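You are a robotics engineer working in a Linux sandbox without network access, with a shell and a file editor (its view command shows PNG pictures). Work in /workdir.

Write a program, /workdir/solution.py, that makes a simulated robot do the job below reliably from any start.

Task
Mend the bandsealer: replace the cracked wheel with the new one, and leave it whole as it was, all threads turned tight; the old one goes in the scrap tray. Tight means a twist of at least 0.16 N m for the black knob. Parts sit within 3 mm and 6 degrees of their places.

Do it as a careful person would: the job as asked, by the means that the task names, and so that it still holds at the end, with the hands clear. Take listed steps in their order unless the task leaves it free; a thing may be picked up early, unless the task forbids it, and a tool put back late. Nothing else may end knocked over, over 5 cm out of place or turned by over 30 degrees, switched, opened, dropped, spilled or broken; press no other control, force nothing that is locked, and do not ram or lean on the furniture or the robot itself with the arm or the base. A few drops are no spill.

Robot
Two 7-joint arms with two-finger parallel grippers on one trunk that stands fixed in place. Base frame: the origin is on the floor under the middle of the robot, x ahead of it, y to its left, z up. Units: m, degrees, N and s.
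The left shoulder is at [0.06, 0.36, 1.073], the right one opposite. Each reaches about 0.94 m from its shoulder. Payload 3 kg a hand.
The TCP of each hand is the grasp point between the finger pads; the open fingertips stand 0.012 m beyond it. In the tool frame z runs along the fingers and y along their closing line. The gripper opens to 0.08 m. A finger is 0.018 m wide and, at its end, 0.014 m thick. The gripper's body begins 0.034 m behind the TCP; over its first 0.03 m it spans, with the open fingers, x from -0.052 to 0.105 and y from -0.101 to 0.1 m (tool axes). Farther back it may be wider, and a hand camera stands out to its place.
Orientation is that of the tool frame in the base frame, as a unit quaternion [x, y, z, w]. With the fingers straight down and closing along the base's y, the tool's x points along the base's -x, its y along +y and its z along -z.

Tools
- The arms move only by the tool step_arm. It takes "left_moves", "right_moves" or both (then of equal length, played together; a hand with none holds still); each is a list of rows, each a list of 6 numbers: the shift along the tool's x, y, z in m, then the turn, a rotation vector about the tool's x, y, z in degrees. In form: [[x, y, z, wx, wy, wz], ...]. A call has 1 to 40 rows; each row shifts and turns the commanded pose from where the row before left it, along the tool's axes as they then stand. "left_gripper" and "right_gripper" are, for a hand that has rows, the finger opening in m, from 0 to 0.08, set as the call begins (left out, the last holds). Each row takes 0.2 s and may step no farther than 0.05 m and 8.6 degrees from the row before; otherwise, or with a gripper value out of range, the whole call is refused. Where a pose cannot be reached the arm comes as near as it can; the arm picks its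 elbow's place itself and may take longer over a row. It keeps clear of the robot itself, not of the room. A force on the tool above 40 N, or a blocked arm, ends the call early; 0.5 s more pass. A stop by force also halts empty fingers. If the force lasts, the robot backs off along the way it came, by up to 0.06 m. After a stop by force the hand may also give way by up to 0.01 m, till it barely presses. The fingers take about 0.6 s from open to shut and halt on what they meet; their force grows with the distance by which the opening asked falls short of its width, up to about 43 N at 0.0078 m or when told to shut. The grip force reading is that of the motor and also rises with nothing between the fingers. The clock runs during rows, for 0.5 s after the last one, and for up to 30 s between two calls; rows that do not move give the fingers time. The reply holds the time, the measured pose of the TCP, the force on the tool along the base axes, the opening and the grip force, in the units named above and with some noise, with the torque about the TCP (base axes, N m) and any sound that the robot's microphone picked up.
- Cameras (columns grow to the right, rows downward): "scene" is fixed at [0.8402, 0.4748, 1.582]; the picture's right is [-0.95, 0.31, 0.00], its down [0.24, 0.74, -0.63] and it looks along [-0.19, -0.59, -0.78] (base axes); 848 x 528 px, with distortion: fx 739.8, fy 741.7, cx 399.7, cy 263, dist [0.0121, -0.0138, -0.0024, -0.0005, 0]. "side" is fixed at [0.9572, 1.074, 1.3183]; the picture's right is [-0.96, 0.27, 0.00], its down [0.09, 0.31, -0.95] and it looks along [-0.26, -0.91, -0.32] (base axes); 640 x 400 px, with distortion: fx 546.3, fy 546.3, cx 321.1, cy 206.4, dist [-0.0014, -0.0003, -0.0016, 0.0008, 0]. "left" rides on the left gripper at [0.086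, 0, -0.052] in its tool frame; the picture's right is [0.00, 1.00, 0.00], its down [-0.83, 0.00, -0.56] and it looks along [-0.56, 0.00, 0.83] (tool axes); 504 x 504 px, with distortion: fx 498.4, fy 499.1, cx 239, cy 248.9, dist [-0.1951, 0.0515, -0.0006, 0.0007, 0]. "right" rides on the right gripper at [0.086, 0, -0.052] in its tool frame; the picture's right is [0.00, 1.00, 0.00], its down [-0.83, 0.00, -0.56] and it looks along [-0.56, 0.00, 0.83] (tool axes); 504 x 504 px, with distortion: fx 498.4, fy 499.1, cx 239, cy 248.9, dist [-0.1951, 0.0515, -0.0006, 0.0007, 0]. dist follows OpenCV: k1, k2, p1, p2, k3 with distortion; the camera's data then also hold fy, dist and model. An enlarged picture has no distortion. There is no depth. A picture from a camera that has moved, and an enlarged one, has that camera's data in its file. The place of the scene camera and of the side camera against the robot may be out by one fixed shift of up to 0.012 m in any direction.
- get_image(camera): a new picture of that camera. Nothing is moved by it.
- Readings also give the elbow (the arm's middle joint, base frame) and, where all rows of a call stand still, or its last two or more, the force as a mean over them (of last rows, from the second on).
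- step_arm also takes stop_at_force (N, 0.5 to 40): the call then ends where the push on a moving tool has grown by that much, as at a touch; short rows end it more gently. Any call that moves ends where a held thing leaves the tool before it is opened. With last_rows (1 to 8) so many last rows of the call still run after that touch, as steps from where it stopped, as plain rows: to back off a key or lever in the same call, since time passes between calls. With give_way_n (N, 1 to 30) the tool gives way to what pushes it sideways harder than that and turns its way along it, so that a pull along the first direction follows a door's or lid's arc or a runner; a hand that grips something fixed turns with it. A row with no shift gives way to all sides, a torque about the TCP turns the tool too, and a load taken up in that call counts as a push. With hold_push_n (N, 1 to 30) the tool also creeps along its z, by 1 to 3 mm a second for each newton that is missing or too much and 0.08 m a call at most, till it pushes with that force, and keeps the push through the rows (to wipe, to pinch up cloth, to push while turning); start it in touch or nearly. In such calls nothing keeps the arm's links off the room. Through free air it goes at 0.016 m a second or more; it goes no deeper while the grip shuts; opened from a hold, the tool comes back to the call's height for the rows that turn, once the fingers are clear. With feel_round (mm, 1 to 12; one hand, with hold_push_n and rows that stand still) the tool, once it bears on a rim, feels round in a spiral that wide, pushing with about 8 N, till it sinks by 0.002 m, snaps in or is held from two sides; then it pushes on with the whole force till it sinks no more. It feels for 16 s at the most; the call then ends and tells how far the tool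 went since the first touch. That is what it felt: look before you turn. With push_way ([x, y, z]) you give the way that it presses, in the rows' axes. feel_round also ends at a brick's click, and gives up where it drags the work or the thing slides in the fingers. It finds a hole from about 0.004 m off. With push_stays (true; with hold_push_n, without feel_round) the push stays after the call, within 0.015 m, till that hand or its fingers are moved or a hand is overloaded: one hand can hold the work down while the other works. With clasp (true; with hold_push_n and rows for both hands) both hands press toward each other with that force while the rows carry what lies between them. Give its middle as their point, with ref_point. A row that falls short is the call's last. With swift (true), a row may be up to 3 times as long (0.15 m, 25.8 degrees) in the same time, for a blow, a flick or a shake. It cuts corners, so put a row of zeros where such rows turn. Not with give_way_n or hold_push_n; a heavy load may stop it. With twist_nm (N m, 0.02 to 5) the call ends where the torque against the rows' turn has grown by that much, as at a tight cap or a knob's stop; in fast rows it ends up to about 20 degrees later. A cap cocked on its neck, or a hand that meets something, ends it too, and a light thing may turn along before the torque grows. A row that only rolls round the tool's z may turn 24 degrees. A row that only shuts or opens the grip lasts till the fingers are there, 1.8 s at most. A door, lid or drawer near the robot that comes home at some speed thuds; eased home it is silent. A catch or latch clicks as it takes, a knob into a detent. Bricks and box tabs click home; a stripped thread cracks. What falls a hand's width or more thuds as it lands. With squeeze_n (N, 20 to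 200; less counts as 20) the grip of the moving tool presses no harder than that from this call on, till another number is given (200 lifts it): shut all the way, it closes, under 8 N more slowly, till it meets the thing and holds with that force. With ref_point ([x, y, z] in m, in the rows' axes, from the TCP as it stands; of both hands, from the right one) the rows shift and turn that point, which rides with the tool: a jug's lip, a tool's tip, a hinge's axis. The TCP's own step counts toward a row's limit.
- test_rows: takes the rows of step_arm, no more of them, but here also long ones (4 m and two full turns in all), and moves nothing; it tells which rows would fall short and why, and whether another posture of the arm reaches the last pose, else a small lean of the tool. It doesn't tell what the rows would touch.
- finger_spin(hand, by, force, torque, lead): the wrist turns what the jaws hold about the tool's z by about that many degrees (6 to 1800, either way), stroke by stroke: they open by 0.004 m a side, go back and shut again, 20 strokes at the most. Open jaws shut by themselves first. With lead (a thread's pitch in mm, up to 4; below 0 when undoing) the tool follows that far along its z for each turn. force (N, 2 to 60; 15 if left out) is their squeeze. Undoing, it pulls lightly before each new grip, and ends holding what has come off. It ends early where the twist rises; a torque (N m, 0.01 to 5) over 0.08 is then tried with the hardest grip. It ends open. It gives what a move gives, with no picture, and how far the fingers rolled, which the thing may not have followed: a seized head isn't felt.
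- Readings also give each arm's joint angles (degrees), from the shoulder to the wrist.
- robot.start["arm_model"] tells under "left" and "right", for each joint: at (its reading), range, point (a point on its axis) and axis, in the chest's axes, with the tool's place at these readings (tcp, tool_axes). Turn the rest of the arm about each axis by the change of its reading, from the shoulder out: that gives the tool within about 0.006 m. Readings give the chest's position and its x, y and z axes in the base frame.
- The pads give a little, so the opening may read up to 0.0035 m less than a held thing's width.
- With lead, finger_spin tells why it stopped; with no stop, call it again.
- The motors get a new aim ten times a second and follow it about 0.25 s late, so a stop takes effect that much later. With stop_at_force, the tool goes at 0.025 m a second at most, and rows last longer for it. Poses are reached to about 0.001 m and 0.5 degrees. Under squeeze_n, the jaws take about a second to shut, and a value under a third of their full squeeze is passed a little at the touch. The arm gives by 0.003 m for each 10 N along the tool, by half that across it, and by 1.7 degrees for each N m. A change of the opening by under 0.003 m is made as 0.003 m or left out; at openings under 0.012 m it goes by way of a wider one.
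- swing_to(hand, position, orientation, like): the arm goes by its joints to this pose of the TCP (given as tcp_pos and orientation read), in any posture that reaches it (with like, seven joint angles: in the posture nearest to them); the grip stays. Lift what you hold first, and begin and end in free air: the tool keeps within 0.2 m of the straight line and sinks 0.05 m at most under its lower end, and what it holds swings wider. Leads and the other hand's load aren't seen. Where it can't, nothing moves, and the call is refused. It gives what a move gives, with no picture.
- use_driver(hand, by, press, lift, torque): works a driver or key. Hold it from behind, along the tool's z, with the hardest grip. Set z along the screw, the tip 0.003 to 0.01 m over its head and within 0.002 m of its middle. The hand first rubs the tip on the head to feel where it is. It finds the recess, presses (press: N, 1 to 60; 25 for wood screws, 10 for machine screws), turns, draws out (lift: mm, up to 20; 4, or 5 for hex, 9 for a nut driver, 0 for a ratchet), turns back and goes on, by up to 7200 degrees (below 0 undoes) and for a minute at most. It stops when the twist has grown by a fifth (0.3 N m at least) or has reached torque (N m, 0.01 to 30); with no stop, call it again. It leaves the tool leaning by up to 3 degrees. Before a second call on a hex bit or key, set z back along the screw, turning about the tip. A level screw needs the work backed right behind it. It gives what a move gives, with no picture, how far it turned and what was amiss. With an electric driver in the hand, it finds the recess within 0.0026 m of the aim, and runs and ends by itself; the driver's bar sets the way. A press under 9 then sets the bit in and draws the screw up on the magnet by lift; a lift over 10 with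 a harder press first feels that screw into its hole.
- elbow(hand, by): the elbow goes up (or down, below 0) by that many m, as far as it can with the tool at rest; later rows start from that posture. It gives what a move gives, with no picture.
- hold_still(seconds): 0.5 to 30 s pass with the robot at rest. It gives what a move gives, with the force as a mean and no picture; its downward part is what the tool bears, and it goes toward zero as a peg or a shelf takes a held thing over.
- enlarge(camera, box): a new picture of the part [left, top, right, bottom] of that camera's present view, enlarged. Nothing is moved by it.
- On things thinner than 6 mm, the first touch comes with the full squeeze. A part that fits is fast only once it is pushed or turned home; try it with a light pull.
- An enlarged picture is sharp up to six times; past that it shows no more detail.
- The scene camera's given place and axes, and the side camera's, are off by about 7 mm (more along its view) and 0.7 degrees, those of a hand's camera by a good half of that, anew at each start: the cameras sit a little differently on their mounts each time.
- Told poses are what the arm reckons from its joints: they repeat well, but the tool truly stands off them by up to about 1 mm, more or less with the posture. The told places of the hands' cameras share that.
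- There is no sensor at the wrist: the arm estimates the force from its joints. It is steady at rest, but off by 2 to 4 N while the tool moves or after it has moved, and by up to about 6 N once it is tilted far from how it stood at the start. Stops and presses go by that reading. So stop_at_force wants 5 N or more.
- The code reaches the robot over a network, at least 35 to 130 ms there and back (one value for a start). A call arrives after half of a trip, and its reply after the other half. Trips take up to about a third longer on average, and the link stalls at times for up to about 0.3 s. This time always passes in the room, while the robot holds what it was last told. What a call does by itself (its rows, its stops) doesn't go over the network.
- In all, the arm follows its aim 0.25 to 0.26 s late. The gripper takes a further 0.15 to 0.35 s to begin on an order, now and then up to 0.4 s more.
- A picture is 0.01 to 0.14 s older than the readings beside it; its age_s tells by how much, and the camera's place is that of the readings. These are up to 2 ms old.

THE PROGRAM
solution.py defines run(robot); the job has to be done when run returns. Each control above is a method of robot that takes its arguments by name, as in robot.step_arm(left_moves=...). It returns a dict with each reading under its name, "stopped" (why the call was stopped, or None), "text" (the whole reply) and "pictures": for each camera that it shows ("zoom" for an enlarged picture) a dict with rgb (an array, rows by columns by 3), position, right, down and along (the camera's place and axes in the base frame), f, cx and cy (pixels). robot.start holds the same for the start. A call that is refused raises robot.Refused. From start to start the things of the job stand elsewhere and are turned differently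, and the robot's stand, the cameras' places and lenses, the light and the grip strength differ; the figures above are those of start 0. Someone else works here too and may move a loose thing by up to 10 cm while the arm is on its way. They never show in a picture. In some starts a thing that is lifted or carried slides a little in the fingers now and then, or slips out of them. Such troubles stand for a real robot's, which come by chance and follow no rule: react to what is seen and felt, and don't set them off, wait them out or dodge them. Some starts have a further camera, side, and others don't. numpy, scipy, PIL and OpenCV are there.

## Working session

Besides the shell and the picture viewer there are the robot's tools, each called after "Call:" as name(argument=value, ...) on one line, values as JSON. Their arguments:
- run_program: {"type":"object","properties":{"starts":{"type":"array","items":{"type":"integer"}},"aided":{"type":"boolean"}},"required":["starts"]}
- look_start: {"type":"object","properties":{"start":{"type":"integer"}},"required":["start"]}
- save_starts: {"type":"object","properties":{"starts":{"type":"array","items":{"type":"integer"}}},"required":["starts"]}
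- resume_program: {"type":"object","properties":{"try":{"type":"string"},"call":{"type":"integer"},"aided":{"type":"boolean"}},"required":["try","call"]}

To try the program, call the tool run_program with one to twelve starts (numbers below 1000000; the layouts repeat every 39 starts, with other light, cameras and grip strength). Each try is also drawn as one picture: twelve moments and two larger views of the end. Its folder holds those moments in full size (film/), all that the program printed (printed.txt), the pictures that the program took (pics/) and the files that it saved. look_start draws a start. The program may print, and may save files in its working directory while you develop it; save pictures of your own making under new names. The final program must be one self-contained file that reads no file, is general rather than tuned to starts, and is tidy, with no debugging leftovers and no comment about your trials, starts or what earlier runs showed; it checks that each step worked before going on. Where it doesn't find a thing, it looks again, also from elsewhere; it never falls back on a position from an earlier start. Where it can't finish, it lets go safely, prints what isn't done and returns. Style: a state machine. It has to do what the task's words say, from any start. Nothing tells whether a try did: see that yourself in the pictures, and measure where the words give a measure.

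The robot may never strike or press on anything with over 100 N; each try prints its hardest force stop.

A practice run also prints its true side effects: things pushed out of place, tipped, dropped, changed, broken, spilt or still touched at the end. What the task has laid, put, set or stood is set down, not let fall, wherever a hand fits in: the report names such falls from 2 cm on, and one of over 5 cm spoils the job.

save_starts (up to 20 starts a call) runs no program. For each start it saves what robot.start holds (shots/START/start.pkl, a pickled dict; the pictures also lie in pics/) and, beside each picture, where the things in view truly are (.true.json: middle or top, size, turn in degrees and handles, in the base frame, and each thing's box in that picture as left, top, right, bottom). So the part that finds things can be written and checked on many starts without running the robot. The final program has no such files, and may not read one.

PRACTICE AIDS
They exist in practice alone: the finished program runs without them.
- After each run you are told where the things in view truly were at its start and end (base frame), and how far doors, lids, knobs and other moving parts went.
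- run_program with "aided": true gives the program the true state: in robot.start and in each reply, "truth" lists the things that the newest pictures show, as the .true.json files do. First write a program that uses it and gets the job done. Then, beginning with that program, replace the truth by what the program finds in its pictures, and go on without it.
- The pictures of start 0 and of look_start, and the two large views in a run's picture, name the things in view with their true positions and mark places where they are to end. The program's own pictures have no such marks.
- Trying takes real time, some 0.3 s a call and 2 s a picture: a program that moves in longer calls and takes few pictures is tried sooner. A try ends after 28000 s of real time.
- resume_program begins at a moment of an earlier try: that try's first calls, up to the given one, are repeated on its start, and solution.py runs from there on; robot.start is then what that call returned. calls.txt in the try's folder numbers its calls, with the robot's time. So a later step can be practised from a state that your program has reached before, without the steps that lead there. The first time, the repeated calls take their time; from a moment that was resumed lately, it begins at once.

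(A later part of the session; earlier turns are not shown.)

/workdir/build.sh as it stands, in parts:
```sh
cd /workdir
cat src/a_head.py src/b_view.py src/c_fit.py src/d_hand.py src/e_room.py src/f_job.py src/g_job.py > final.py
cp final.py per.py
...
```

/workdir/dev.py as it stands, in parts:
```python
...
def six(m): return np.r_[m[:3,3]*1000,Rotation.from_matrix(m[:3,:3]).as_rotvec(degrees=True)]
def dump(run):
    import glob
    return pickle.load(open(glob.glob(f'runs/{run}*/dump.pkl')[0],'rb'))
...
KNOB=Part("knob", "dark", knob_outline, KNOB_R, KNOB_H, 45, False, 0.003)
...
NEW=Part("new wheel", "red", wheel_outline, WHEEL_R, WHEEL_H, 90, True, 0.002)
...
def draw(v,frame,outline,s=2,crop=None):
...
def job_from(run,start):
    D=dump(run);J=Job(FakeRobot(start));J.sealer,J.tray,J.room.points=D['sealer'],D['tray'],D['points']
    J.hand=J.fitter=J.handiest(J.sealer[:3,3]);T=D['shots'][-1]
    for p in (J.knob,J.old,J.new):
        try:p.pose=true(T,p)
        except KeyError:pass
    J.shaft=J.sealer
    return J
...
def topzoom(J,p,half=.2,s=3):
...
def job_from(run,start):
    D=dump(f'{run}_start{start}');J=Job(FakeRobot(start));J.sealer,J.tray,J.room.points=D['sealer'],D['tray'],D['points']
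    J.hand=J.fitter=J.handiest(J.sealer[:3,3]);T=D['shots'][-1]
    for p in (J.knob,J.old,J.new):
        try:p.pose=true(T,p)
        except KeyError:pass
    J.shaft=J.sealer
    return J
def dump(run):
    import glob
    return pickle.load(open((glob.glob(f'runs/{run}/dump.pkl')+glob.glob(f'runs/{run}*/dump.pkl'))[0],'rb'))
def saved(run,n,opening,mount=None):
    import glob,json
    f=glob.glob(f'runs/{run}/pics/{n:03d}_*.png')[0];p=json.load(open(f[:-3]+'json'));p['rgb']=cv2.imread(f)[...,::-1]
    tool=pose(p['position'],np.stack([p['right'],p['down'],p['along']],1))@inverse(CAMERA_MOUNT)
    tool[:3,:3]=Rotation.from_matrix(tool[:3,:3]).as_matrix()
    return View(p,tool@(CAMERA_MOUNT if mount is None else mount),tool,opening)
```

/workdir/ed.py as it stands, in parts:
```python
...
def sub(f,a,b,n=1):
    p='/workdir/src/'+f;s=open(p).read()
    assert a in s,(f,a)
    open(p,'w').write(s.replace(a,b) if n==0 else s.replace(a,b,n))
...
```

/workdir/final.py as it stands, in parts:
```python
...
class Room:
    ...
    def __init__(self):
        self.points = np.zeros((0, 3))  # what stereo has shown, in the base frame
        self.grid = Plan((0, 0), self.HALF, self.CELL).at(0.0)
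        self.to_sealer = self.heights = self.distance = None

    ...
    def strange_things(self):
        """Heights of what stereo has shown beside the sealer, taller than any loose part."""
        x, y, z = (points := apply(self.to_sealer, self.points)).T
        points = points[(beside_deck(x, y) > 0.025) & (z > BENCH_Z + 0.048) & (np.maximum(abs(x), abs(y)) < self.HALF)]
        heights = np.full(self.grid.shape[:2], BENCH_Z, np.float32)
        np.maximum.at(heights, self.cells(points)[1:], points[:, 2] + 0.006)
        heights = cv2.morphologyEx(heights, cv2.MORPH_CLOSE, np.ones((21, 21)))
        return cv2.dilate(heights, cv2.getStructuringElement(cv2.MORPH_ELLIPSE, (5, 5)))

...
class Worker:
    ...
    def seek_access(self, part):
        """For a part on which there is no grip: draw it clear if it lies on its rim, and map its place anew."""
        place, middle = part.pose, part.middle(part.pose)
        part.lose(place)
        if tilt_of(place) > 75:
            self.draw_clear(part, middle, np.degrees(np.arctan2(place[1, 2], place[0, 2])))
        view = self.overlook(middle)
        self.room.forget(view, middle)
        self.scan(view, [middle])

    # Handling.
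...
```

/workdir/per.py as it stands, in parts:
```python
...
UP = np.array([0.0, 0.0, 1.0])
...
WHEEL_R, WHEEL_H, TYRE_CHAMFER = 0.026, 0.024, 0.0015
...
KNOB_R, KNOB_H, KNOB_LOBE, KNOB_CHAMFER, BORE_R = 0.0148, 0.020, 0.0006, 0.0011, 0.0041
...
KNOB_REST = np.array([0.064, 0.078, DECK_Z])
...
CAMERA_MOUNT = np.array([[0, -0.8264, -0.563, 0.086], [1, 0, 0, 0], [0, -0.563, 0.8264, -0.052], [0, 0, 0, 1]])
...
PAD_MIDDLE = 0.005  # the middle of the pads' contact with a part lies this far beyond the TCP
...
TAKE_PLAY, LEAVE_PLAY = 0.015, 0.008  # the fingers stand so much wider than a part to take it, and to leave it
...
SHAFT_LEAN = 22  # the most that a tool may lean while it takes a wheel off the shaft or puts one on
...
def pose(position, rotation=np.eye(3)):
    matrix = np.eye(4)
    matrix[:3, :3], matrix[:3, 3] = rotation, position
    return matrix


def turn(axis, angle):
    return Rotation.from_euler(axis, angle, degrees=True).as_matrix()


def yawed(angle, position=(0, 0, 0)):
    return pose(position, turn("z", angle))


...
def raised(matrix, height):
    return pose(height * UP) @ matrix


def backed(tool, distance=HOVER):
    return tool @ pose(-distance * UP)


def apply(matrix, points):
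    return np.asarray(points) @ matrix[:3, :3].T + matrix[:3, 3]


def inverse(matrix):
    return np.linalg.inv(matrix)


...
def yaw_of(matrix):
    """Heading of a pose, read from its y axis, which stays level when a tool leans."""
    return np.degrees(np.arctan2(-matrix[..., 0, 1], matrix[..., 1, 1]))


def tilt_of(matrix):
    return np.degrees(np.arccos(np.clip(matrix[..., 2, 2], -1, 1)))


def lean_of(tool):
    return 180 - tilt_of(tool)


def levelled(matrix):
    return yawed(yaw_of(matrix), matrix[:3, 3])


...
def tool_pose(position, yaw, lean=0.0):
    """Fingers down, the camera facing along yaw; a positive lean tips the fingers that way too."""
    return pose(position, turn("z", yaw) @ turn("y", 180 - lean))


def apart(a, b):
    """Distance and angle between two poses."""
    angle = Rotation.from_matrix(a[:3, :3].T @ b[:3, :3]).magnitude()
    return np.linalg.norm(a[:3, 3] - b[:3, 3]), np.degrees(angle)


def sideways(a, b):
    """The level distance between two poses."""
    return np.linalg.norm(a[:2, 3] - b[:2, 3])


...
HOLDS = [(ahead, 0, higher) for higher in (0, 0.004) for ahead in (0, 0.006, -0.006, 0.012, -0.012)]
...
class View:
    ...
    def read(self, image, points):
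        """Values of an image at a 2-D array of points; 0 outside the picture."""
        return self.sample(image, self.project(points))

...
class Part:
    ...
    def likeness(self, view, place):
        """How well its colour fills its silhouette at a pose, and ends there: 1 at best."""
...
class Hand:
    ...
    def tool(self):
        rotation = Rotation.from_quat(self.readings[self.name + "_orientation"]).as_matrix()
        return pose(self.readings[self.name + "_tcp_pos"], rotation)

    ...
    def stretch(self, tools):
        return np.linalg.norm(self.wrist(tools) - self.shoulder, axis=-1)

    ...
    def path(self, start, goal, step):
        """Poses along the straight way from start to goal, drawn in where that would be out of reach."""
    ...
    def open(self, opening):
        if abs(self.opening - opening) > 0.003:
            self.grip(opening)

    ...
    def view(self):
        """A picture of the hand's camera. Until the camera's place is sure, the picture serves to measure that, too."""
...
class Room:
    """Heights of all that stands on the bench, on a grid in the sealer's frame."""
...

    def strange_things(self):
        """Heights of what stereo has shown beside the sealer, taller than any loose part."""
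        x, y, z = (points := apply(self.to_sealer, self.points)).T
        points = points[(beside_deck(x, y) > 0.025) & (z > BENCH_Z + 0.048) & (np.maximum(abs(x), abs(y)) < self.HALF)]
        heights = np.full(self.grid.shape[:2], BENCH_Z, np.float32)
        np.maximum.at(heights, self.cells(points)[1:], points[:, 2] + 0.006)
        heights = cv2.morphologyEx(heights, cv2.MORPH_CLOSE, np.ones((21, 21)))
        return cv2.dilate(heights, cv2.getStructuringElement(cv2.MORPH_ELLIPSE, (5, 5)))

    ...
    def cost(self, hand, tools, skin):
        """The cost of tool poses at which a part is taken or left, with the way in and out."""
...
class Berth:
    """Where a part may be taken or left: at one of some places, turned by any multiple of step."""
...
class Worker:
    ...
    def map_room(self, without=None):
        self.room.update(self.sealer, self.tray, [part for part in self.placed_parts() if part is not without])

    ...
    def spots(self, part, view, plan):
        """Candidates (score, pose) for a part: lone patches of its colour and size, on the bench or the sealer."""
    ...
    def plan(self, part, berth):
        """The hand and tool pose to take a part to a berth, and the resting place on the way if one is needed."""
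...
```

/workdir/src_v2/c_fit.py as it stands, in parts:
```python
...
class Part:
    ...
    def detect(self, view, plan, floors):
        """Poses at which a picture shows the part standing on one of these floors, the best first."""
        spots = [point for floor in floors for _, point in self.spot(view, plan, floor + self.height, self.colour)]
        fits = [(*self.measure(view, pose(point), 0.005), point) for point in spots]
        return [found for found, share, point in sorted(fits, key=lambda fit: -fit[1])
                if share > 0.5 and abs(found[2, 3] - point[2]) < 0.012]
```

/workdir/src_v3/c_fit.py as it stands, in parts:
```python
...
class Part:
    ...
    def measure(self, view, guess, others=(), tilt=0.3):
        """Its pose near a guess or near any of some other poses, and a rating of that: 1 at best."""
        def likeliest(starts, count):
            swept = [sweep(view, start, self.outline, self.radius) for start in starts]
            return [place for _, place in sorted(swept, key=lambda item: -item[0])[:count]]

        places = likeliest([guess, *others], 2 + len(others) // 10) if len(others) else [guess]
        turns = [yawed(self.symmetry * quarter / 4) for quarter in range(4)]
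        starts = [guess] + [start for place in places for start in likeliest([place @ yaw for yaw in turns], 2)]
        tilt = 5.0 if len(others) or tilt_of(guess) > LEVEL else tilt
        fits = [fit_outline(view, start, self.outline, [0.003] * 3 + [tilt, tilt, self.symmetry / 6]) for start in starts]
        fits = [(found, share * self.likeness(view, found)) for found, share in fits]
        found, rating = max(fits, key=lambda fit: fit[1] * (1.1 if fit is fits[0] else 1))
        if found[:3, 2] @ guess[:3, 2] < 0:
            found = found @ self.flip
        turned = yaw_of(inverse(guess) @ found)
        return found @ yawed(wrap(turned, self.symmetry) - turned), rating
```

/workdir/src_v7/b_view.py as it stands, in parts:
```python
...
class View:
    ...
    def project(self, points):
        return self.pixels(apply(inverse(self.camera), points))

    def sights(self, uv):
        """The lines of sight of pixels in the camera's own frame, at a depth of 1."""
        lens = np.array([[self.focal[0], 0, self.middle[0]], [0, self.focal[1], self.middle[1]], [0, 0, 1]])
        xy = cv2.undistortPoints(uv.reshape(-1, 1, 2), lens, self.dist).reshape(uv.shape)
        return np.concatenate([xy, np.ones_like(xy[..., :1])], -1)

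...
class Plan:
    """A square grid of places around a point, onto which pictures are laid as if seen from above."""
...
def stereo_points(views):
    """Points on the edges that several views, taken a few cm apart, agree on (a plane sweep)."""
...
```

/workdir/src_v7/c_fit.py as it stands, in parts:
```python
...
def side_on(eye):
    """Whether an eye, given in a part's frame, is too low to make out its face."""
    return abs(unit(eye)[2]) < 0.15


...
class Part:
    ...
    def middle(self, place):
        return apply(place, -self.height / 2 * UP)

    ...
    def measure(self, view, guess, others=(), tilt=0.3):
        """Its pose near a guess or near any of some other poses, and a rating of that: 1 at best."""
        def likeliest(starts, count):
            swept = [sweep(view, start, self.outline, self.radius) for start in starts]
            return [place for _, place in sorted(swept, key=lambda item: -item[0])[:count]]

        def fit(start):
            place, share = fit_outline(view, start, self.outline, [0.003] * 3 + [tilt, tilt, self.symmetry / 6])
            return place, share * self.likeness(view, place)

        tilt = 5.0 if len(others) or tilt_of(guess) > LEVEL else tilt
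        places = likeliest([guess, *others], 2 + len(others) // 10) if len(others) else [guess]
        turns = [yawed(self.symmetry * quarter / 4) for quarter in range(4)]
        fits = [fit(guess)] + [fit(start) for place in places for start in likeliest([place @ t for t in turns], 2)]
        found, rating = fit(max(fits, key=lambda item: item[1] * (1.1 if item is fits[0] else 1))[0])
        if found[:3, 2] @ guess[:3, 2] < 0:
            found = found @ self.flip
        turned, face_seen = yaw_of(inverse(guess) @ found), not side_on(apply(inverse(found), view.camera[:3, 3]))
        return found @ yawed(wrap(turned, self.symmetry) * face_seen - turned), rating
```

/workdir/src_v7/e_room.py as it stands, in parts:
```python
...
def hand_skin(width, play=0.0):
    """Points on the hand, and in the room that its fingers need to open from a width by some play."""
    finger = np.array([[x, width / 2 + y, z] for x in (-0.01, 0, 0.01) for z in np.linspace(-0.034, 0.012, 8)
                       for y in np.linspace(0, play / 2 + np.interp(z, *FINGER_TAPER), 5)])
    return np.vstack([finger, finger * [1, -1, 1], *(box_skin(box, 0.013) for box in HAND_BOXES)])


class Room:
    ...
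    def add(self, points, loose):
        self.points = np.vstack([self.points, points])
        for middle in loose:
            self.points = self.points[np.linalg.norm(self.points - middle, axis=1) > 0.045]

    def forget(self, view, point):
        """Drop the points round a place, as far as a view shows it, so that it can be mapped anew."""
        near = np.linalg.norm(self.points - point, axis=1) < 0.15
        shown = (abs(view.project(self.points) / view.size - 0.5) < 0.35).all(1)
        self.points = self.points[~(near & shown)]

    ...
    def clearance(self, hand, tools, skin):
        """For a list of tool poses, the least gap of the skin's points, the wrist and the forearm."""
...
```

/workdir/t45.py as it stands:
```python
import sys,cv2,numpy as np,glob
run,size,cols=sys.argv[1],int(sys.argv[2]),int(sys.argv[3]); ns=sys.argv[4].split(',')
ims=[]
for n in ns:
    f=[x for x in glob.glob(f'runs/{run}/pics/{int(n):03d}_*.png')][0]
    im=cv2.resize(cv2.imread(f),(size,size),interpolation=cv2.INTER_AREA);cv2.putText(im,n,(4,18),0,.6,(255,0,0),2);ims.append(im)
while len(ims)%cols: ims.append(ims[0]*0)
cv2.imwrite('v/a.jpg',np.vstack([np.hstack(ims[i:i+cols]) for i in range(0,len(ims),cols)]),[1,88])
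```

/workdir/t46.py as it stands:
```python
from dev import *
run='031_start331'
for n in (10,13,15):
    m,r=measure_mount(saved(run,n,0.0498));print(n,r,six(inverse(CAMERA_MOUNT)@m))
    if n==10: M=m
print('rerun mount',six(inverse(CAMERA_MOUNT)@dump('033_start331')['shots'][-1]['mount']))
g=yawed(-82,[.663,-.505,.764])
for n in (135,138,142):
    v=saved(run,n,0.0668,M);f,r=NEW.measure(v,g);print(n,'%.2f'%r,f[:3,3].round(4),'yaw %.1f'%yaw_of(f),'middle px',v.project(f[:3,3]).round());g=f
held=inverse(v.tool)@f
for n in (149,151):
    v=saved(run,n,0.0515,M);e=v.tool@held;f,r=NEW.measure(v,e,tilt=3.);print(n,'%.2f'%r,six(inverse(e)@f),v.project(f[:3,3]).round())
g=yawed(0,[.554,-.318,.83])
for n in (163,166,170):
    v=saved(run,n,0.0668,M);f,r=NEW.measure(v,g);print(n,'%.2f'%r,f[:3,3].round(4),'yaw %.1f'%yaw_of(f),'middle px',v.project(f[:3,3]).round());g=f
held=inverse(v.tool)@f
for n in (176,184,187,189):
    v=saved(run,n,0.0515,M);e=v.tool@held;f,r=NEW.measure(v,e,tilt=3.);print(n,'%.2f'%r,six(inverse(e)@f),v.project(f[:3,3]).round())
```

```bash
cd /workdir; export OMP_NUM_THREADS=1; cat > /tmp/e.py <<'E'
import sys; sys.path.insert(0,'/workdir')
from ed import *
sub('b_view.py','''    def sights(self, uv):''','''    def shows(self, points, margin):
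        """Whether points lie inside the picture, by a margin that is a share of its size."""
        return (abs(self.project(points) / self.size - 0.5) < 0.5 - margin).all(-1)

    def sights(self, uv):''')
sub('e_room.py','''        shown = (abs(view.project(self.points) / view.size - 0.5) < 0.35).all(1)
        self.points = self.points[~(near & shown)]''','''        self.points = self.points[~(near & view.shows(self.points, 0.15))]''')
sub('c_fit.py','''        """Its pose near a guess or near any of some other poses, and a rating of that: 1 at best."""''','''        """Its pose near a guess or near any of some other poses, and a rating of that: 1 at best.

        It is taken to be turned like the guess unless the view shows the middle of its face.
        """''')
sub('c_fit.py','''        turned, face_seen = yaw_of(inverse(guess) @ found), not side_on(apply(inverse(found), view.camera[:3, 3]))
''','''        turned = yaw_of(inverse(guess) @ found)
        face_seen = view.shows(found[:3, 3], 0.03) and not side_on(apply(inverse(found), view.camera[:3, 3]))
''')
E
python3 /tmp/e.py; sh build.sh; cat >> t46.py <<'E'
print('full gauge')
for n in (176,184,187,189):
    v=saved(run,n,0.0515,M);e=v.tool@held
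    sw=[raised(e,-x) for x in (.006,.012)]+[v.tool@pose(np.zeros(3),turn('y',a))@held for a in range(-75,76,10)]
    f,r=NEW.measure(v,e,sw);print(n,'%.2f'%r,six(inverse(e)@f))
E
python3 t46.py
cat > t48.py <<'E'
from dev import *
run='031_start332'
J=job_from('033',332);D=dump('033_start332');M=[s['mount'] for s in D['shots'] if s['hand']=='left'][-1]
J.hand=J.hands[0];J.hand.mount=M;J.hands[1].mount=[s['mount'] for s in D['shots'] if s['hand']=='right'][-1];J.fitter=J.hands[1]
J.knob.pose=J.sealer@pose(KNOB_REST+KNOB_H*UP)
f,r=J.detect(J.new,saved(run,143,.05,M),Plan([.85,.07],.1))[0];print(f[:3,3],r)
J.room.points=np.zeros((0,3));ims=[]
class Stop(Exception):pass
def sa(p): raise Stop
J.seek_access=sa
for tri in ((136,138,140),(143,145,147),(150,152,154),(159,161,163),(165,167,169),(172,175,177),(181,183,185),(187,189,191),(195,197,199),(203,205,207),(210,212,214)):
    vs=[saved(run,n,.05,M) for n in tri];mid=J.new.middle(f)
    if tri[0] in (150,172,195): J.room.forget(vs[0],mid)
    J.room.add(stereo_points(vs),[mid]);J.new.pose=levelled(f)
    try:
        h,t,rest=J.plan(J.new,Berth([J.shaft],90,lean=SHAFT_LEAN));res='lean %.0f yaw %.0f gap %.0f'%(lean_of(t),yaw_of(t),1000*J.room.clearance(h,t[None],hand_skin(2*WHEEL_R,TAKE_PLAY))[0])
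    except Stop: res='none'
    print(tri,len(J.room.points),res,flush=True)
    J.new.pose=levelled(f);ims.append(topzoom(J,mid,.2,2))
ims.append(ims[0]*0)
cv2.imwrite('v/a.jpg',np.vstack([np.hstack(ims[i:i+4]) for i in range(0,12,4)]))
E
python3 t48.py
```

```text
1590 final.py
10 1.0 [ 1.19 -3.71 11.15 -0.    0.    0.16]
13 0.9473684210526315 [ 1.2  -3.71 11.15 -0.    0.    0.17]
15 1.0 [ 1.21 -3.71 11.15 -0.    0.    0.17]
rerun mount [ 1.2  -3.8  10.91 -0.    0.    0.17]
135 1.00 [ 0.66 -0.51  0.77] yaw -82.6 middle px [240. 301.]
138 1.00 [ 0.66 -0.51  0.77] yaw -82.7 middle px [237. 299.]
142 0.70 [ 0.66 -0.51  0.77] yaw -82.7 middle px [232. 531.]
149 0.48 [ 0.39 -0.01  0.35 -0.65  0.88 -0.  ] [233. 532.]
151 0.53 [ 0.43 -0.02  0.34 -0.53  1.01 -0.01] [233. 532.]
163 0.99 [ 0.55 -0.32  0.83] yaw -38.9 middle px [231. 303.]
166 1.00 [ 0.55 -0.32  0.83] yaw -38.9 middle px [237. 298.]
170 0.75 [ 0.55 -0.32  0.83] yaw -38.9 middle px [232. 528.]
176 0.56 [ 0.36  0.38 -0.36  0.08  0.52  0.  ] [233. 527.]
184 0.57 [-0.66 -0.21  0.9   0.94 -1.47 -0.01] [233. 531.]
187 0.56 [-0.37 -0.07  0.84  0.24  0.01  0.  ] [233. 531.]
189 0.56 [ 0.42  0.39 -0.19 -0.55  1.75  0.  ] [233. 528.]
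full gauge
176 0.58 [ 0.27  0.32 -0.24  0.02  0.46 -0.  ]
184 0.57 [-0.66 -0.21  0.9   0.94 -1.47 -0.01]
187 0.56 [-0.39 -0.08  0.86  0.25 -0.02  0.  ]
189 0.56 [ 0.44  0.4  -0.21 -0.57  1.79  0.  ]
[0.88 0.13 0.76] 1.0
(136, 138, 140) 6847 none
(143, 145, 147) 9149 none
(150, 152, 154) 14371 none
(159, 161, 163) 21997 none
(165, 167, 169) 24400 none
(172, 175, 177) 27402 none
(181, 183, 185) 35055 none
(187, 189, 191) 37442 none
(195, 197, 199) 40387 none
(203, 205, 207) 48060 none
(210, 212, 214) 50592 none
```

View /workdir/v/a.jpg

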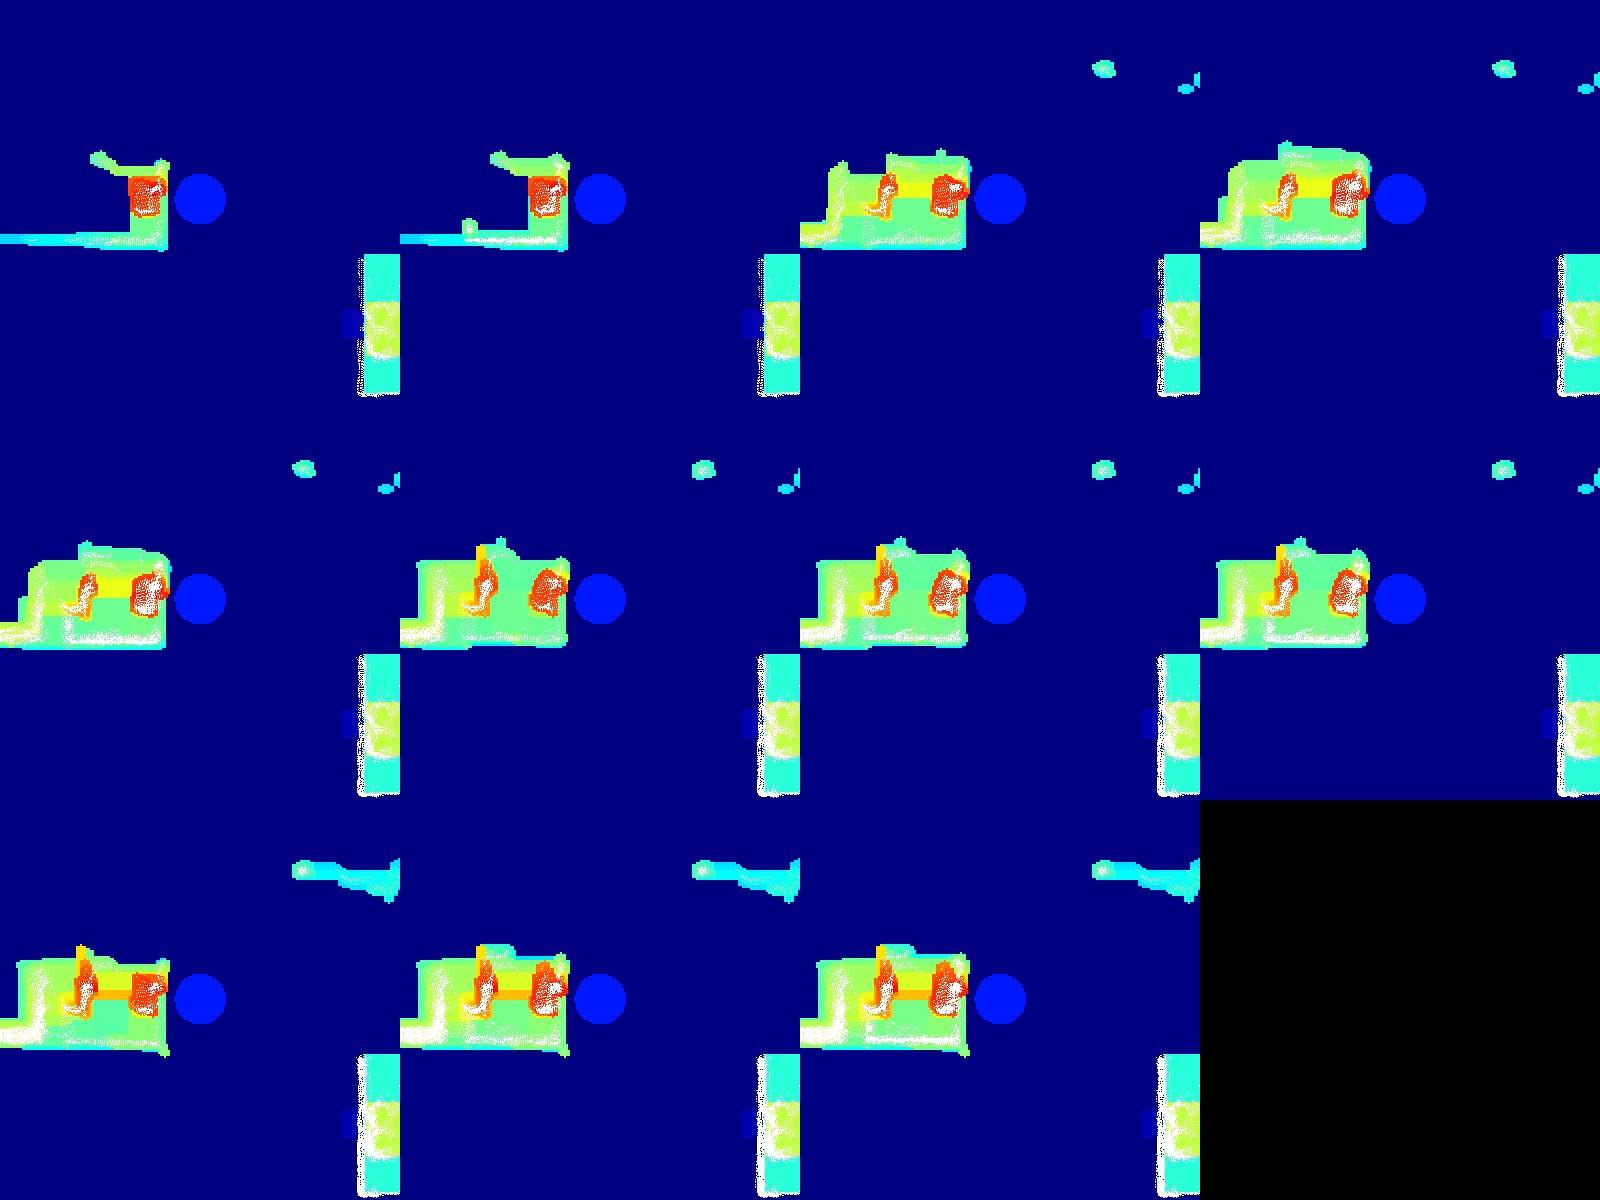

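```bash
cd /workdir; export OMP_NUM_THREADS=1; cat > t49.py <<'E'
exec(open('t48.py').read().split("for tri in")[0])
for tri in ((136,138,140),(143,145,147),(150,152,154),(159,161,163),(165,167,169)):
    vs=[saved(run,n,.05,M) for n in tri];mid=J.new.middle(f);J.room.add(stereo_points(vs),[mid])
pickle.dump((J.room.points,f),open('/tmp/p332.pkl','wb'))
J.new.pose=levelled(f);J.map_room(without=J.new);print(f[:3,3]*1000)
skin=hand_skin(2*WHEEL_R,TAKE_PLAY)
for h in J.hands:
  for hold in HOLDS:
    res=[]
    tools=np.array([pose(f[:3,3]-.002*UP)@yawed(y)@backed(tool_pose(hold-PAD_MIDDLE*UP,0,l),PAD_MIDDLE) for l in np.arange(-70,71,5) for y in np.arange(0,360,2.5)])
    c=J.room.cost(h,tools,skin);ok=np.isfinite(c)
    if ok.any():
        g=J.room.clearance(h,tools[ok],skin)
        print(h.name,hold,ok.sum(),[(int(np.arange(-70,71,5)[i//144]),float(i%144*2.5),round(float(x)*1000),round(float(h.stretch(tools[i])),3)) for i,x in zip(np.where(ok)[0],g)][:14])
print('wheel yaw',yaw_of(f))
E
python3 t49.py
```

```text
[0.88 0.13 0.76] 1.0
[876.66 126.41 763.49]
wheel yaw -27.498918774994625
```

```bash
cd /workdir; export OMP_NUM_THREADS=1; cat > t50.py <<'E'
exec(open('t48.py').read().split("for tri in")[0])
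import inspect,textwrap
src=textwrap.dedent(inspect.getsource(Room.strange_things)).replace('(5, 5)','(K[0], K[0])');per.K=[5]
ns=per.__dict__;exec(src,ns);Room.strange_things=ns['strange_things']
for tri in ((136,138,140),(143,145,147),(150,152,154),(159,161,163),(165,167,169),(172,175,177),(181,183,185),(187,189,191),(195,197,199),(203,205,207),(210,212,214)):
    vs=[saved(run,n,.05,M) for n in tri];mid=J.new.middle(f)
    if tri[0] in (150,172,195): J.room.forget(vs[0],mid)
    J.room.add(stereo_points(vs),[mid])
    if tri[0] not in (143,165,187,210): continue
    for k in (5,3,1):
        per.K[0]=k;J.new.pose=levelled(f)
        try:
            h,t,rest=J.plan(J.new,Berth([J.shaft],90,lean=SHAFT_LEAN));res='lean %.0f yaw %.0f gap %.0f stretch %.3f'%(lean_of(t),yaw_of(t),1000*J.room.clearance(h,t[None],hand_skin(2*WHEEL_R,TAKE_PLAY))[0],h.stretch(t))
        except Stop: res='none'
        print(tri,k,res,flush=True)
E
python3 t50.py; python3 - <<'E'
import sys;sys.path.insert(0,'/workdir')
import os;os.chdir('/workdir')
from dev import *
v=saved('031_start332',224,.067);print(v.tool[:3,3]*1000,yaw_of(v.tool),lean_of(v.tool))
E
```

```text
[0.88 0.13 0.76] 1.0
(143, 145, 147) 5 none
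(143, 145, 147) 3 none
(143, 145, 147) 1 lean 50 yaw -137 gap 2 stretch 0.713
(165, 167, 169) 5 none
(165, 167, 169) 3 lean 50 yaw -137 gap 2 stretch 0.713
(165, 167, 169) 1 lean 50 yaw -137 gap 4 stretch 0.713
(187, 189, 191) 5 none
(187, 189, 191) 3 lean 50 yaw -137 gap 2 stretch 0.713
(187, 189, 191) 1 lean 50 yaw -137 gap 4 stretch 0.713
(210, 212, 214) 5 none
(210, 212, 214) 3 lean 50 yaw -137 gap 2 stretch 0.713
(210, 212, 214) 1 lean 50 yaw -137 gap 4 stretch 0.713
[864.13 116.4  764.06] -137.4441229429865 50.08153207203648
```

```bash
cd /workdir; cat > /tmp/e.py <<'E'
import sys; sys.path.insert(0,'/workdir')
from ed import *
sub('e_room.py','''        self.grid = Plan((0, 0)''','''        self.margin = 2  # the cells by which those things are taken to be wider
        self.grid = Plan((0, 0)''')
sub('e_room.py','''cv2.MORPH_ELLIPSE, (5, 5)))''','''cv2.MORPH_ELLIPSE, (2 * self.margin + 1,) * 2))''')
sub('f_job.py','''and map its place anew."""''','''and map its place more tightly."""''')
sub('f_job.py','''        self.room.forget(view, middle)
''','''        self.room.forget(view, middle)
        self.room.margin = max(self.room.margin - 1, 0)
''')
E
python3 /tmp/e.py; sh build.sh; awk 'length>120' final.py; ls runs/031_start328/pics | grep png | tr '\n' ' ' | sed 's/.png//g'; cat runs/031_start328/calls.txt | awk '$1>=55 && $1<=260' | awk '{printf "%s:%s:%s ", $1,$2,substr($4,1,1)}'
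```

```text
1592 final.py
000_left 000_right 000_scene 000_side 005_scene 006_side 011_left 013_left 016_left 018_left 022_left 023_scene 024_side 027_left 030_left 032_left 035_left 037_left 039_left 040_scene 041_side 045_left 047_left 049_left 054_left 062_left 069_left 075_left 087_left 090_left 092_left 094_left 098_left 099_scene 100_side 104_left 108_left 110_left 112_left 114_left 117_left 119_left 121_left 124_left 127_left 129_left 132_left 134_left 136_left 143_left 149_left 152_left 154_left 156_left 158_left 160_left 162_left 164_left 166_left 171_left 173_left 175_left 177_left 179_left 181_left 184_left 190_left 197_left 199_left 201_left 203_left 204_scene 205_side 208_left 211_left 213_left 216_left 218_left 221_left 223_left 225_left 228_left 231_left 234_left 236_left 238_left 240_left 242_left 248_left 252_left 259_left 265_left 268_left 271_left 275_left 282_left 286_left 289_left 296_left 297_left 304_left 310_left 313_left 319_left 330_left 333_left 336_left 339_left 346_left 359_left 367_left 375_left 381_left 385_left 55:208.5:s 56:209.5:s 57:209.5:g 58:212.3:s 59:279.5:f 60:281.4:s 61:282.4:s 62:282.5:g 63:285.2:s 64:294.5:f 65:295.8:s 66:297.1:s 67:300.3:s 68:301.3:s 69:303.8:s 70:305.2:s 71:307.6:s 72:308.4:s 73:308.5:g 74:311.1:s 75:311.2:g 76:320.4:s 77:320.5:g 78:321.7:s 79:321.8:g 80:326.1:s 81:327.5:s 82:327.6:g 83:330.4:g 84:330.6:g 85:333.8:s 86:336.2:s 87:337.0:s 88:337.1:g 89:348.8:s 90:349.8:s 91:349.9:g 92:359.3:s 93:359.4:g 94:360.6:s 95:360.7:g 96:366.0:s 97:366.1:g 98:376.2:s 99:376.2:g 100:384.9:s 101:385.0:g 102:386.2:s 103:386.3:g 104:391.2:s 105:392.0:s 106:392.1:g 107:401.0:s 108:401.1:g 109:402.2:s 110:402.3:g 111:406.5:s 112:407.2:s 113:407.3:g 114:410.3:s 115:410.4:g 116:411.5:s 117:411.6:g 118:419.4:s 119:422.6:s 120:425.0:s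 121:425.9:s 122:427.1:s 123:427.2:g 124:432.9:s 125:434.1:s 126:436.5:s 127:438.9:s 128:439.9:s 129:439.9:g 130:448.8:s 131:448.9:g 132:450.1:s 133:450.1:g 134:454.2:s 135:454.3:g 136:457.6:s 137:457.7:g 138:458.8:s 139:459.1:g 140:468.2:s 141:468.3:g 142:469.5:s 143:469.6:g 144:470.8:s 145:470.8:g 146:474.0:s 147:475.4:s 148:477.0:s 149:477.1:g 150:479.5:s 151:479.5:g 152:488.7:s 153:488.8:g 154:489.9:s 155:490.0:g 156:494.3:s 157:494.4:g 158:497.7:s 159:497.8:g 160:499.0:s 161:499.1:g 162:507.1:s 163:510.1:s 164:512.5:s 165:513.7:s 166:514.9:s 167:514.9:g 168:521.7:s 169:523.0:s 170:525.3:s 171:527.7:s 172:528.9:s 173:529.0:g 174:537.6:s 175:537.7:g 176:538.9:s 177:538.9:g 178:543.2:s 179:543.3:g 180:545.7:g 181:545.8:g 182:548.8:s 183:550.4:s 184:550.4:g 185:560.9:s 186:562.3:s 187:562.4:g 188:570.9:s 189:571.0:g 190:579.7:s 191:579.7:g 192:580.9:s 193:581.0:g 194:585.9:s 195:586.6:s 196:586.7:g 197:595.0:s 198:595.1:g 199:596.3:s 200:596.3:g 201:600.5:s 202:601.3:s 203:601.4:g 204:606.2:s 205:607.2:s 206:607.3:g 207:615.7:s 208:615.8:g 209:617.0:s 210:617.0:g 211:621.8:s 212:621.9:g 213:625.2:s 214:625.2:g 215:626.4:s 216:626.5:g 217:634.5:s 218:637.6:s 219:640.0:s 220:640.9:s 221:642.1:s 222:642.2:g 223:648.0:s 224:650.2:s 225:650.3:g 226:655.4:s 227:656.8:s 228:658.5:s 229:660.2:s 230:661.8:s 231:662.8:s 232:662.8:g 233:664.2:s 234:666.1:s 235:667.9:s 236:669.0:s 237:670.8:s 238:670.9:g 239:672.9:s 240:675.2:s 241:675.3:g 242:676.5:s 243:678.7:s 244:678.8:g 245:680.5:s 246:681.9:s 247:683.8:s 248:683.9:g 249:685.3:s 250:687.3:s 251:688.6:s 252:690.0:s 253:691.8:s 254:691.8:g 255:695.8:s 256:698.9:s 257:700.1:s 258:700.1:g 259:701.6:s 260:704.0:s 
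```

```bash
cd /workdir; python3 t45.py 031_start328 300 5 87,94,104,108,114,121,129,143,149,156,171,177,184,190,208,234,248,252,259,265
```

```text
(no output)
```

View /workdir/v/a.jpg

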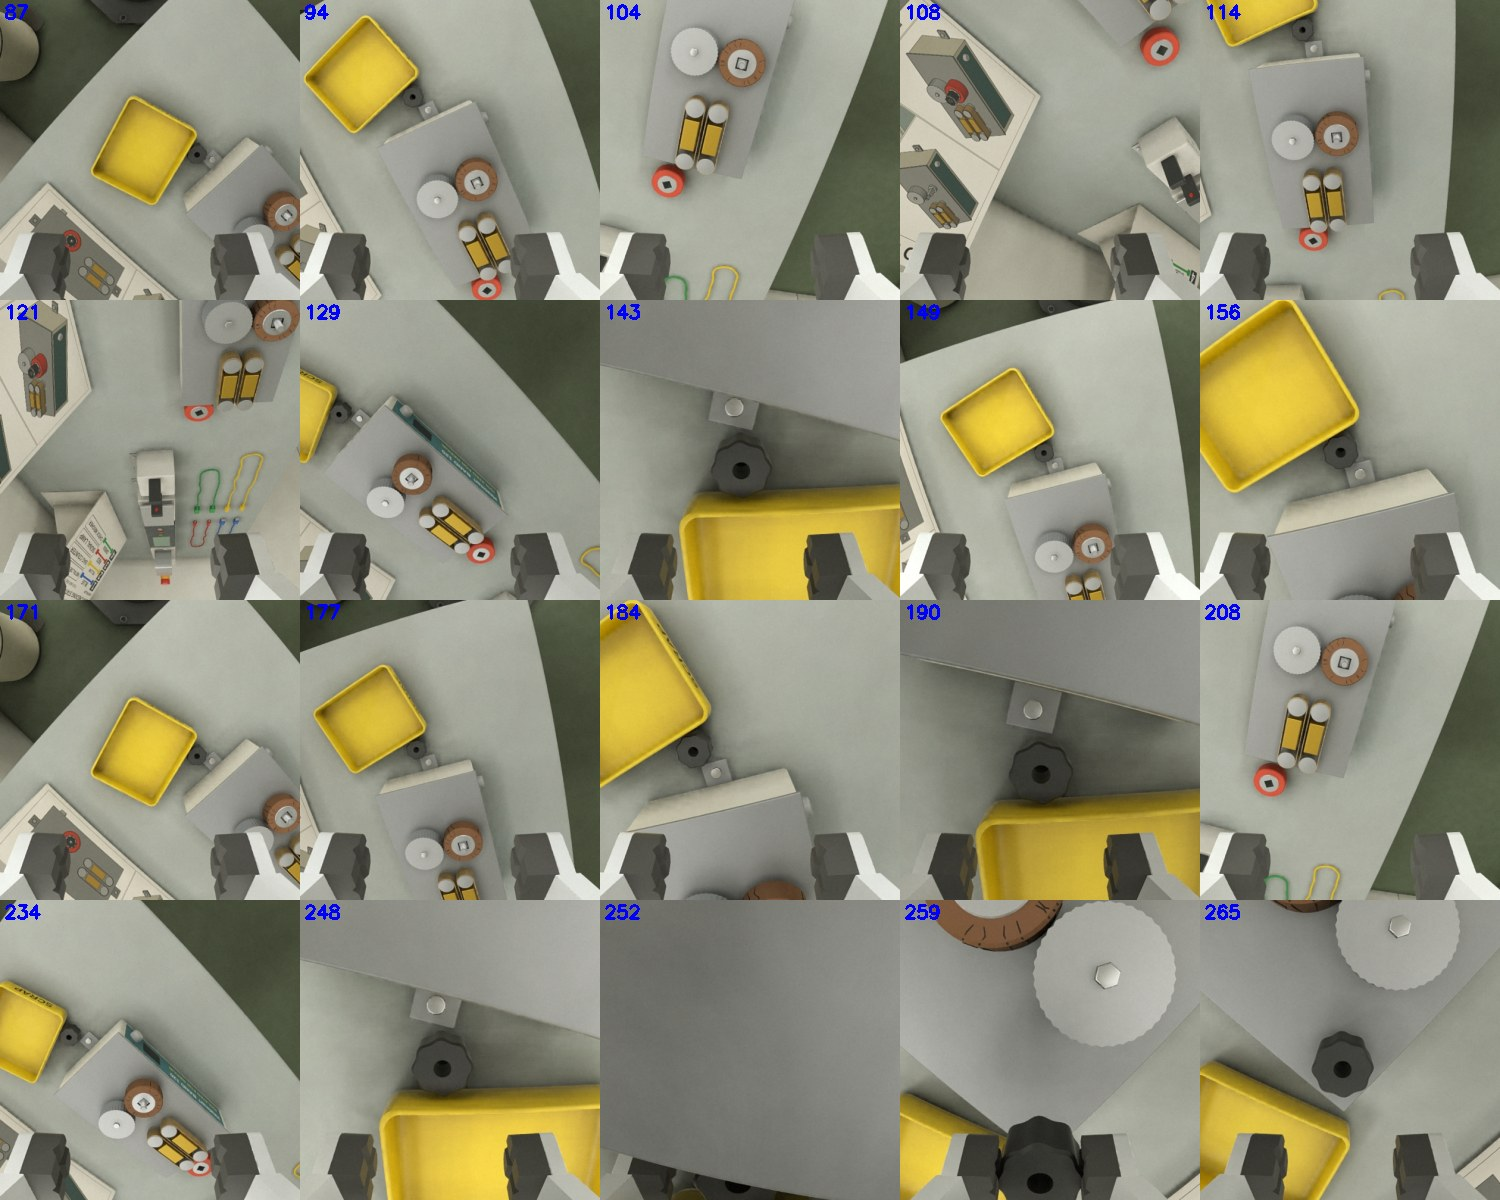

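```bash
cd /workdir; export OMP_NUM_THREADS=1; cat > t51.py <<'E'
from dev import *
run='031_start328'
J=job_from('033',328);D=dump('033_start328');M=[s['mount'] for s in D['shots'] if s['hand']=='left'][-1]
print(six(inverse(CAMERA_MOUNT)@M))
K=J.knob
v=saved(run,184,.05,M);R=J.detect(K,v,Plan([.53,.08],.1));print([(f[:3,3].round(3),round(r,2),round(tilt_of(f))) for f,r in R[:3]])
T=levelled(R[0][0]) 
v=saved(run,248,.045,M);T,r=K.measure(v,T);T=levelled(T);print(T[:3,3]*1000,r)
for n in (87,94,114,129,143,149,156,171,177,184,190,197,234,248,252):
    v=saved(run,n,.045 if n in(143,190,248,252) else .05,M)
    f,r=K.measure(v,T)
    sp=J.spots(K,v,Plan(T[:2,3],.3));rank=[i for i,(s,p) in enumerate(sp) if sideways(p,T)<.015]
    R=J.detect(K,v,Plan(T[:2,3],.3 if n not in(143,190,248,252) else .05))
    print(n,'direct %.2f lik %.2f'%(r,K.likeness(v,f)),six(inverse(T)@f)[:3],'spots',len(sp),rank,[round(sp[i][0],2) for i in rank],'det',[(round(apart(f,T)[0]*1000),round(r,2),round(tilt_of(f))) for f,r in R[:3]],'tool',v.tool[:3,3]*1000,round(lean_of(v.tool)),flush=True)
E
python3 t51.py
```

```text
[ 0.9   2.51  2.77  0.   -0.   -0.05]
[(array([0.52, 0.1 , 0.75]), np.float32(0.47), 89), (array([0.52, 0.09, 0.76]), np.float32(0.41), 1), (array([0.59, 0.17, 0.82]), np.float32(0.02), 0)]
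[523.53  93.41 768.71] 0.15232272
87 direct 0.25 lik 0.38 [ -1.43  -0.02 -16.68] spots 8 [0] [0.82] det [(17, np.float32(0.26), 1), (221, np.float32(0.11), 0), (227, np.float32(0.08), 0)] tool [ 466.08   13.03 1099.97] 20
94 direct 0.11 lik 0.16 [  2.45   0.67 -17.5 ] spots 8 [0] [0.76] det [(14, np.float32(0.09), 1), (268, np.float32(0.08), 0)] tool [ 534.93  140.88 1099.08] 20
114 direct 0.07 lik 0.08 [  3.3    1.4  -19.36] spots 8 [0] [0.78] det [(19, np.float32(0.06), 1), (291, np.float32(0.04), 0), (28, np.float32(0.03), 0)] tool [ 534.75  169.86 1098.67] 10
129 direct 0.25 lik 0.33 [-0.32 -2.99 -2.25] spots 7 [0] [0.77] det [(12, np.float32(0.36), 69), (4, np.float32(0.25), 1), (295, np.float32(0.17), 88)] tool [ 466.94  243.37 1100.6 ] 10
143 direct 0.18 lik 0.33 [-0.61  1.07 -1.62] spots 2 [0] [0.7] det [(2, np.float32(0.18), 1)] tool [515.73  79.27 819.18] 20
149 direct 0.43 lik 0.55 [ -0.4    0.15 -17.79] spots 8 [0] [0.79] det [(17, np.float32(0.45), 1), (17, np.float32(0.42), 2), (252, np.float32(0.16), 0)] tool [ 479.55   65.36 1099.62] 21
156 direct 0.37 lik 0.55 [ -0.27   1.45 -16.8 ] spots 4 [0] [0.77] det [(17, np.float32(0.37), 1), (20, np.float32(0.36), 12), (116, np.float32(0.03), 0)] tool [519.61  91.5  919.17] 20
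171 direct 0.27 lik 0.37 [ -1.97   0.18 -17.27] spots 8 [0] [0.82] det [(222, np.float32(0.14), 0), (330, np.float32(0.13), 0), (234, np.float32(0.05), 0)] tool [ 466.12   12.89 1099.5 ] 20
177 direct 0.37 lik 0.50 [ 2.41 -1.9  -7.38] spots 7 [0] [0.79] det [(18, np.float32(0.42), 2), (15, np.float32(0.38), 5), (228, np.float32(0.15), 4)] tool [ 460.78  100.75 1098.31] 20
184 direct 0.41 lik 0.56 [ 2.45 -0.9  -5.84] spots 4 [0] [0.75] det [(14, np.float32(0.47), 86), (27, np.float32(0.44), 86), (6, np.float32(0.41), 1)] tool [499.96 125.31 919.3 ] 20
190 direct 0.14 lik 0.41 [-0.6   0.52  1.6 ] spots 2 [0] [0.7] det [(7, np.float32(0.24), 0), (28, np.float32(0.22), 75), (4, np.float32(0.18), 1)] tool [513.22  74.84 810.14] 25
197 direct 0.39 lik 0.50 [ -0.58   0.39 -20.44] spots 7 [0] [0.81] det [(21, np.float32(0.4), 1)] tool [ 480.56   67.05 1099.  ] 20
234 direct 0.32 lik 0.44 [ 0.16 -4.35 -1.47] spots 7 [0] [0.75] det [(5, np.float32(0.33), 1), (227, np.float32(0.06), 0), (290, np.float32(0.04), 0)] tool [ 428.31  202.9  1099.52] 10
248 direct 0.18 lik 0.39 [-1.43  1.35  1.77] spots 2 [0] [0.7] det [(29, np.float32(0.25), 87), (7, np.float32(0.2), 0), (22, np.float32(0.15), 88)] tool [515.27  78.38 818.72] 20
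252 direct 0.01 lik 0.09 [ 1.7  -0.28 -2.51] spots 1 [0] [0.38] det [(14, np.float32(0.04), 0)] tool [526.42  95.91 762.54] 20
```

```bash
cd /workdir; export OMP_NUM_THREADS=1; cat > t52.py <<'E'
from dev import *
run='031_start328'
D=dump('033_start328');M=[s['mount'] for s in D['shots'] if s['hand']=='left'][-1];K=KNOB
T=yawed(0,[.5235,.0934,.7605]);ims=[]
for n in (143,190,248,156,184,94):
    v=saved(run,n,.045 if n in(143,190,248,252) else .05,M)
    f,r=K.measure(v,T);print(n,f[:3,3]*1000,yaw_of(f),'%.2f'%r,'lik %.2f'%K.likeness(v,f))
    v2=saved(run,n,.045,M);v2.rgb=np.clip(v2.rgb*2.2,0,255);
    s={143:2.5,190:2.5,248:2.5,156:5,184:5,94:8}[n]
    c=(v.project(apply(f,[0,0,-.01]))*s).astype(int)
    raw=cv2.resize(v2.rgb.astype(np.uint8),None,fx=s,fy=s,interpolation=cv2.INTER_CUBIC)[...,::-1]
    a=cv2.getRectSubPix(np.ascontiguousarray(raw),(400,400),(float(c[0]),float(c[1])))
    v.light;v.shade;v.rgb=v2.rgb
    b=cv2.getRectSubPix(np.ascontiguousarray(draw(v,f,K.outline,s)),(400,400),(float(c[0]),float(c[1])))
    ims+=[a,b]
cv2.imwrite('v/a.jpg',np.vstack([np.hstack(ims[i:i+4]) for i in range(0,12,4)]))
E
python3 t52.py
```

```text
143 [524.75  93.54 767.06] 6.508844456188555 0.18 lik 0.33
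190 [522.65  89.72 754.39] 18.571866261713275 0.12 lik 0.21
248 [525.1   93.68 768.6 ] -5.80689427889018 0.18 lik 0.37
156 [524.98  93.1  751.93] 20.01822039786684 0.37 lik 0.55
184 [521.75  91.5  762.89] 18.47105805735576 0.41 lik 0.55
94 [522.96  91.68 754.08] 18.29014184745239 0.09 lik 0.13
```

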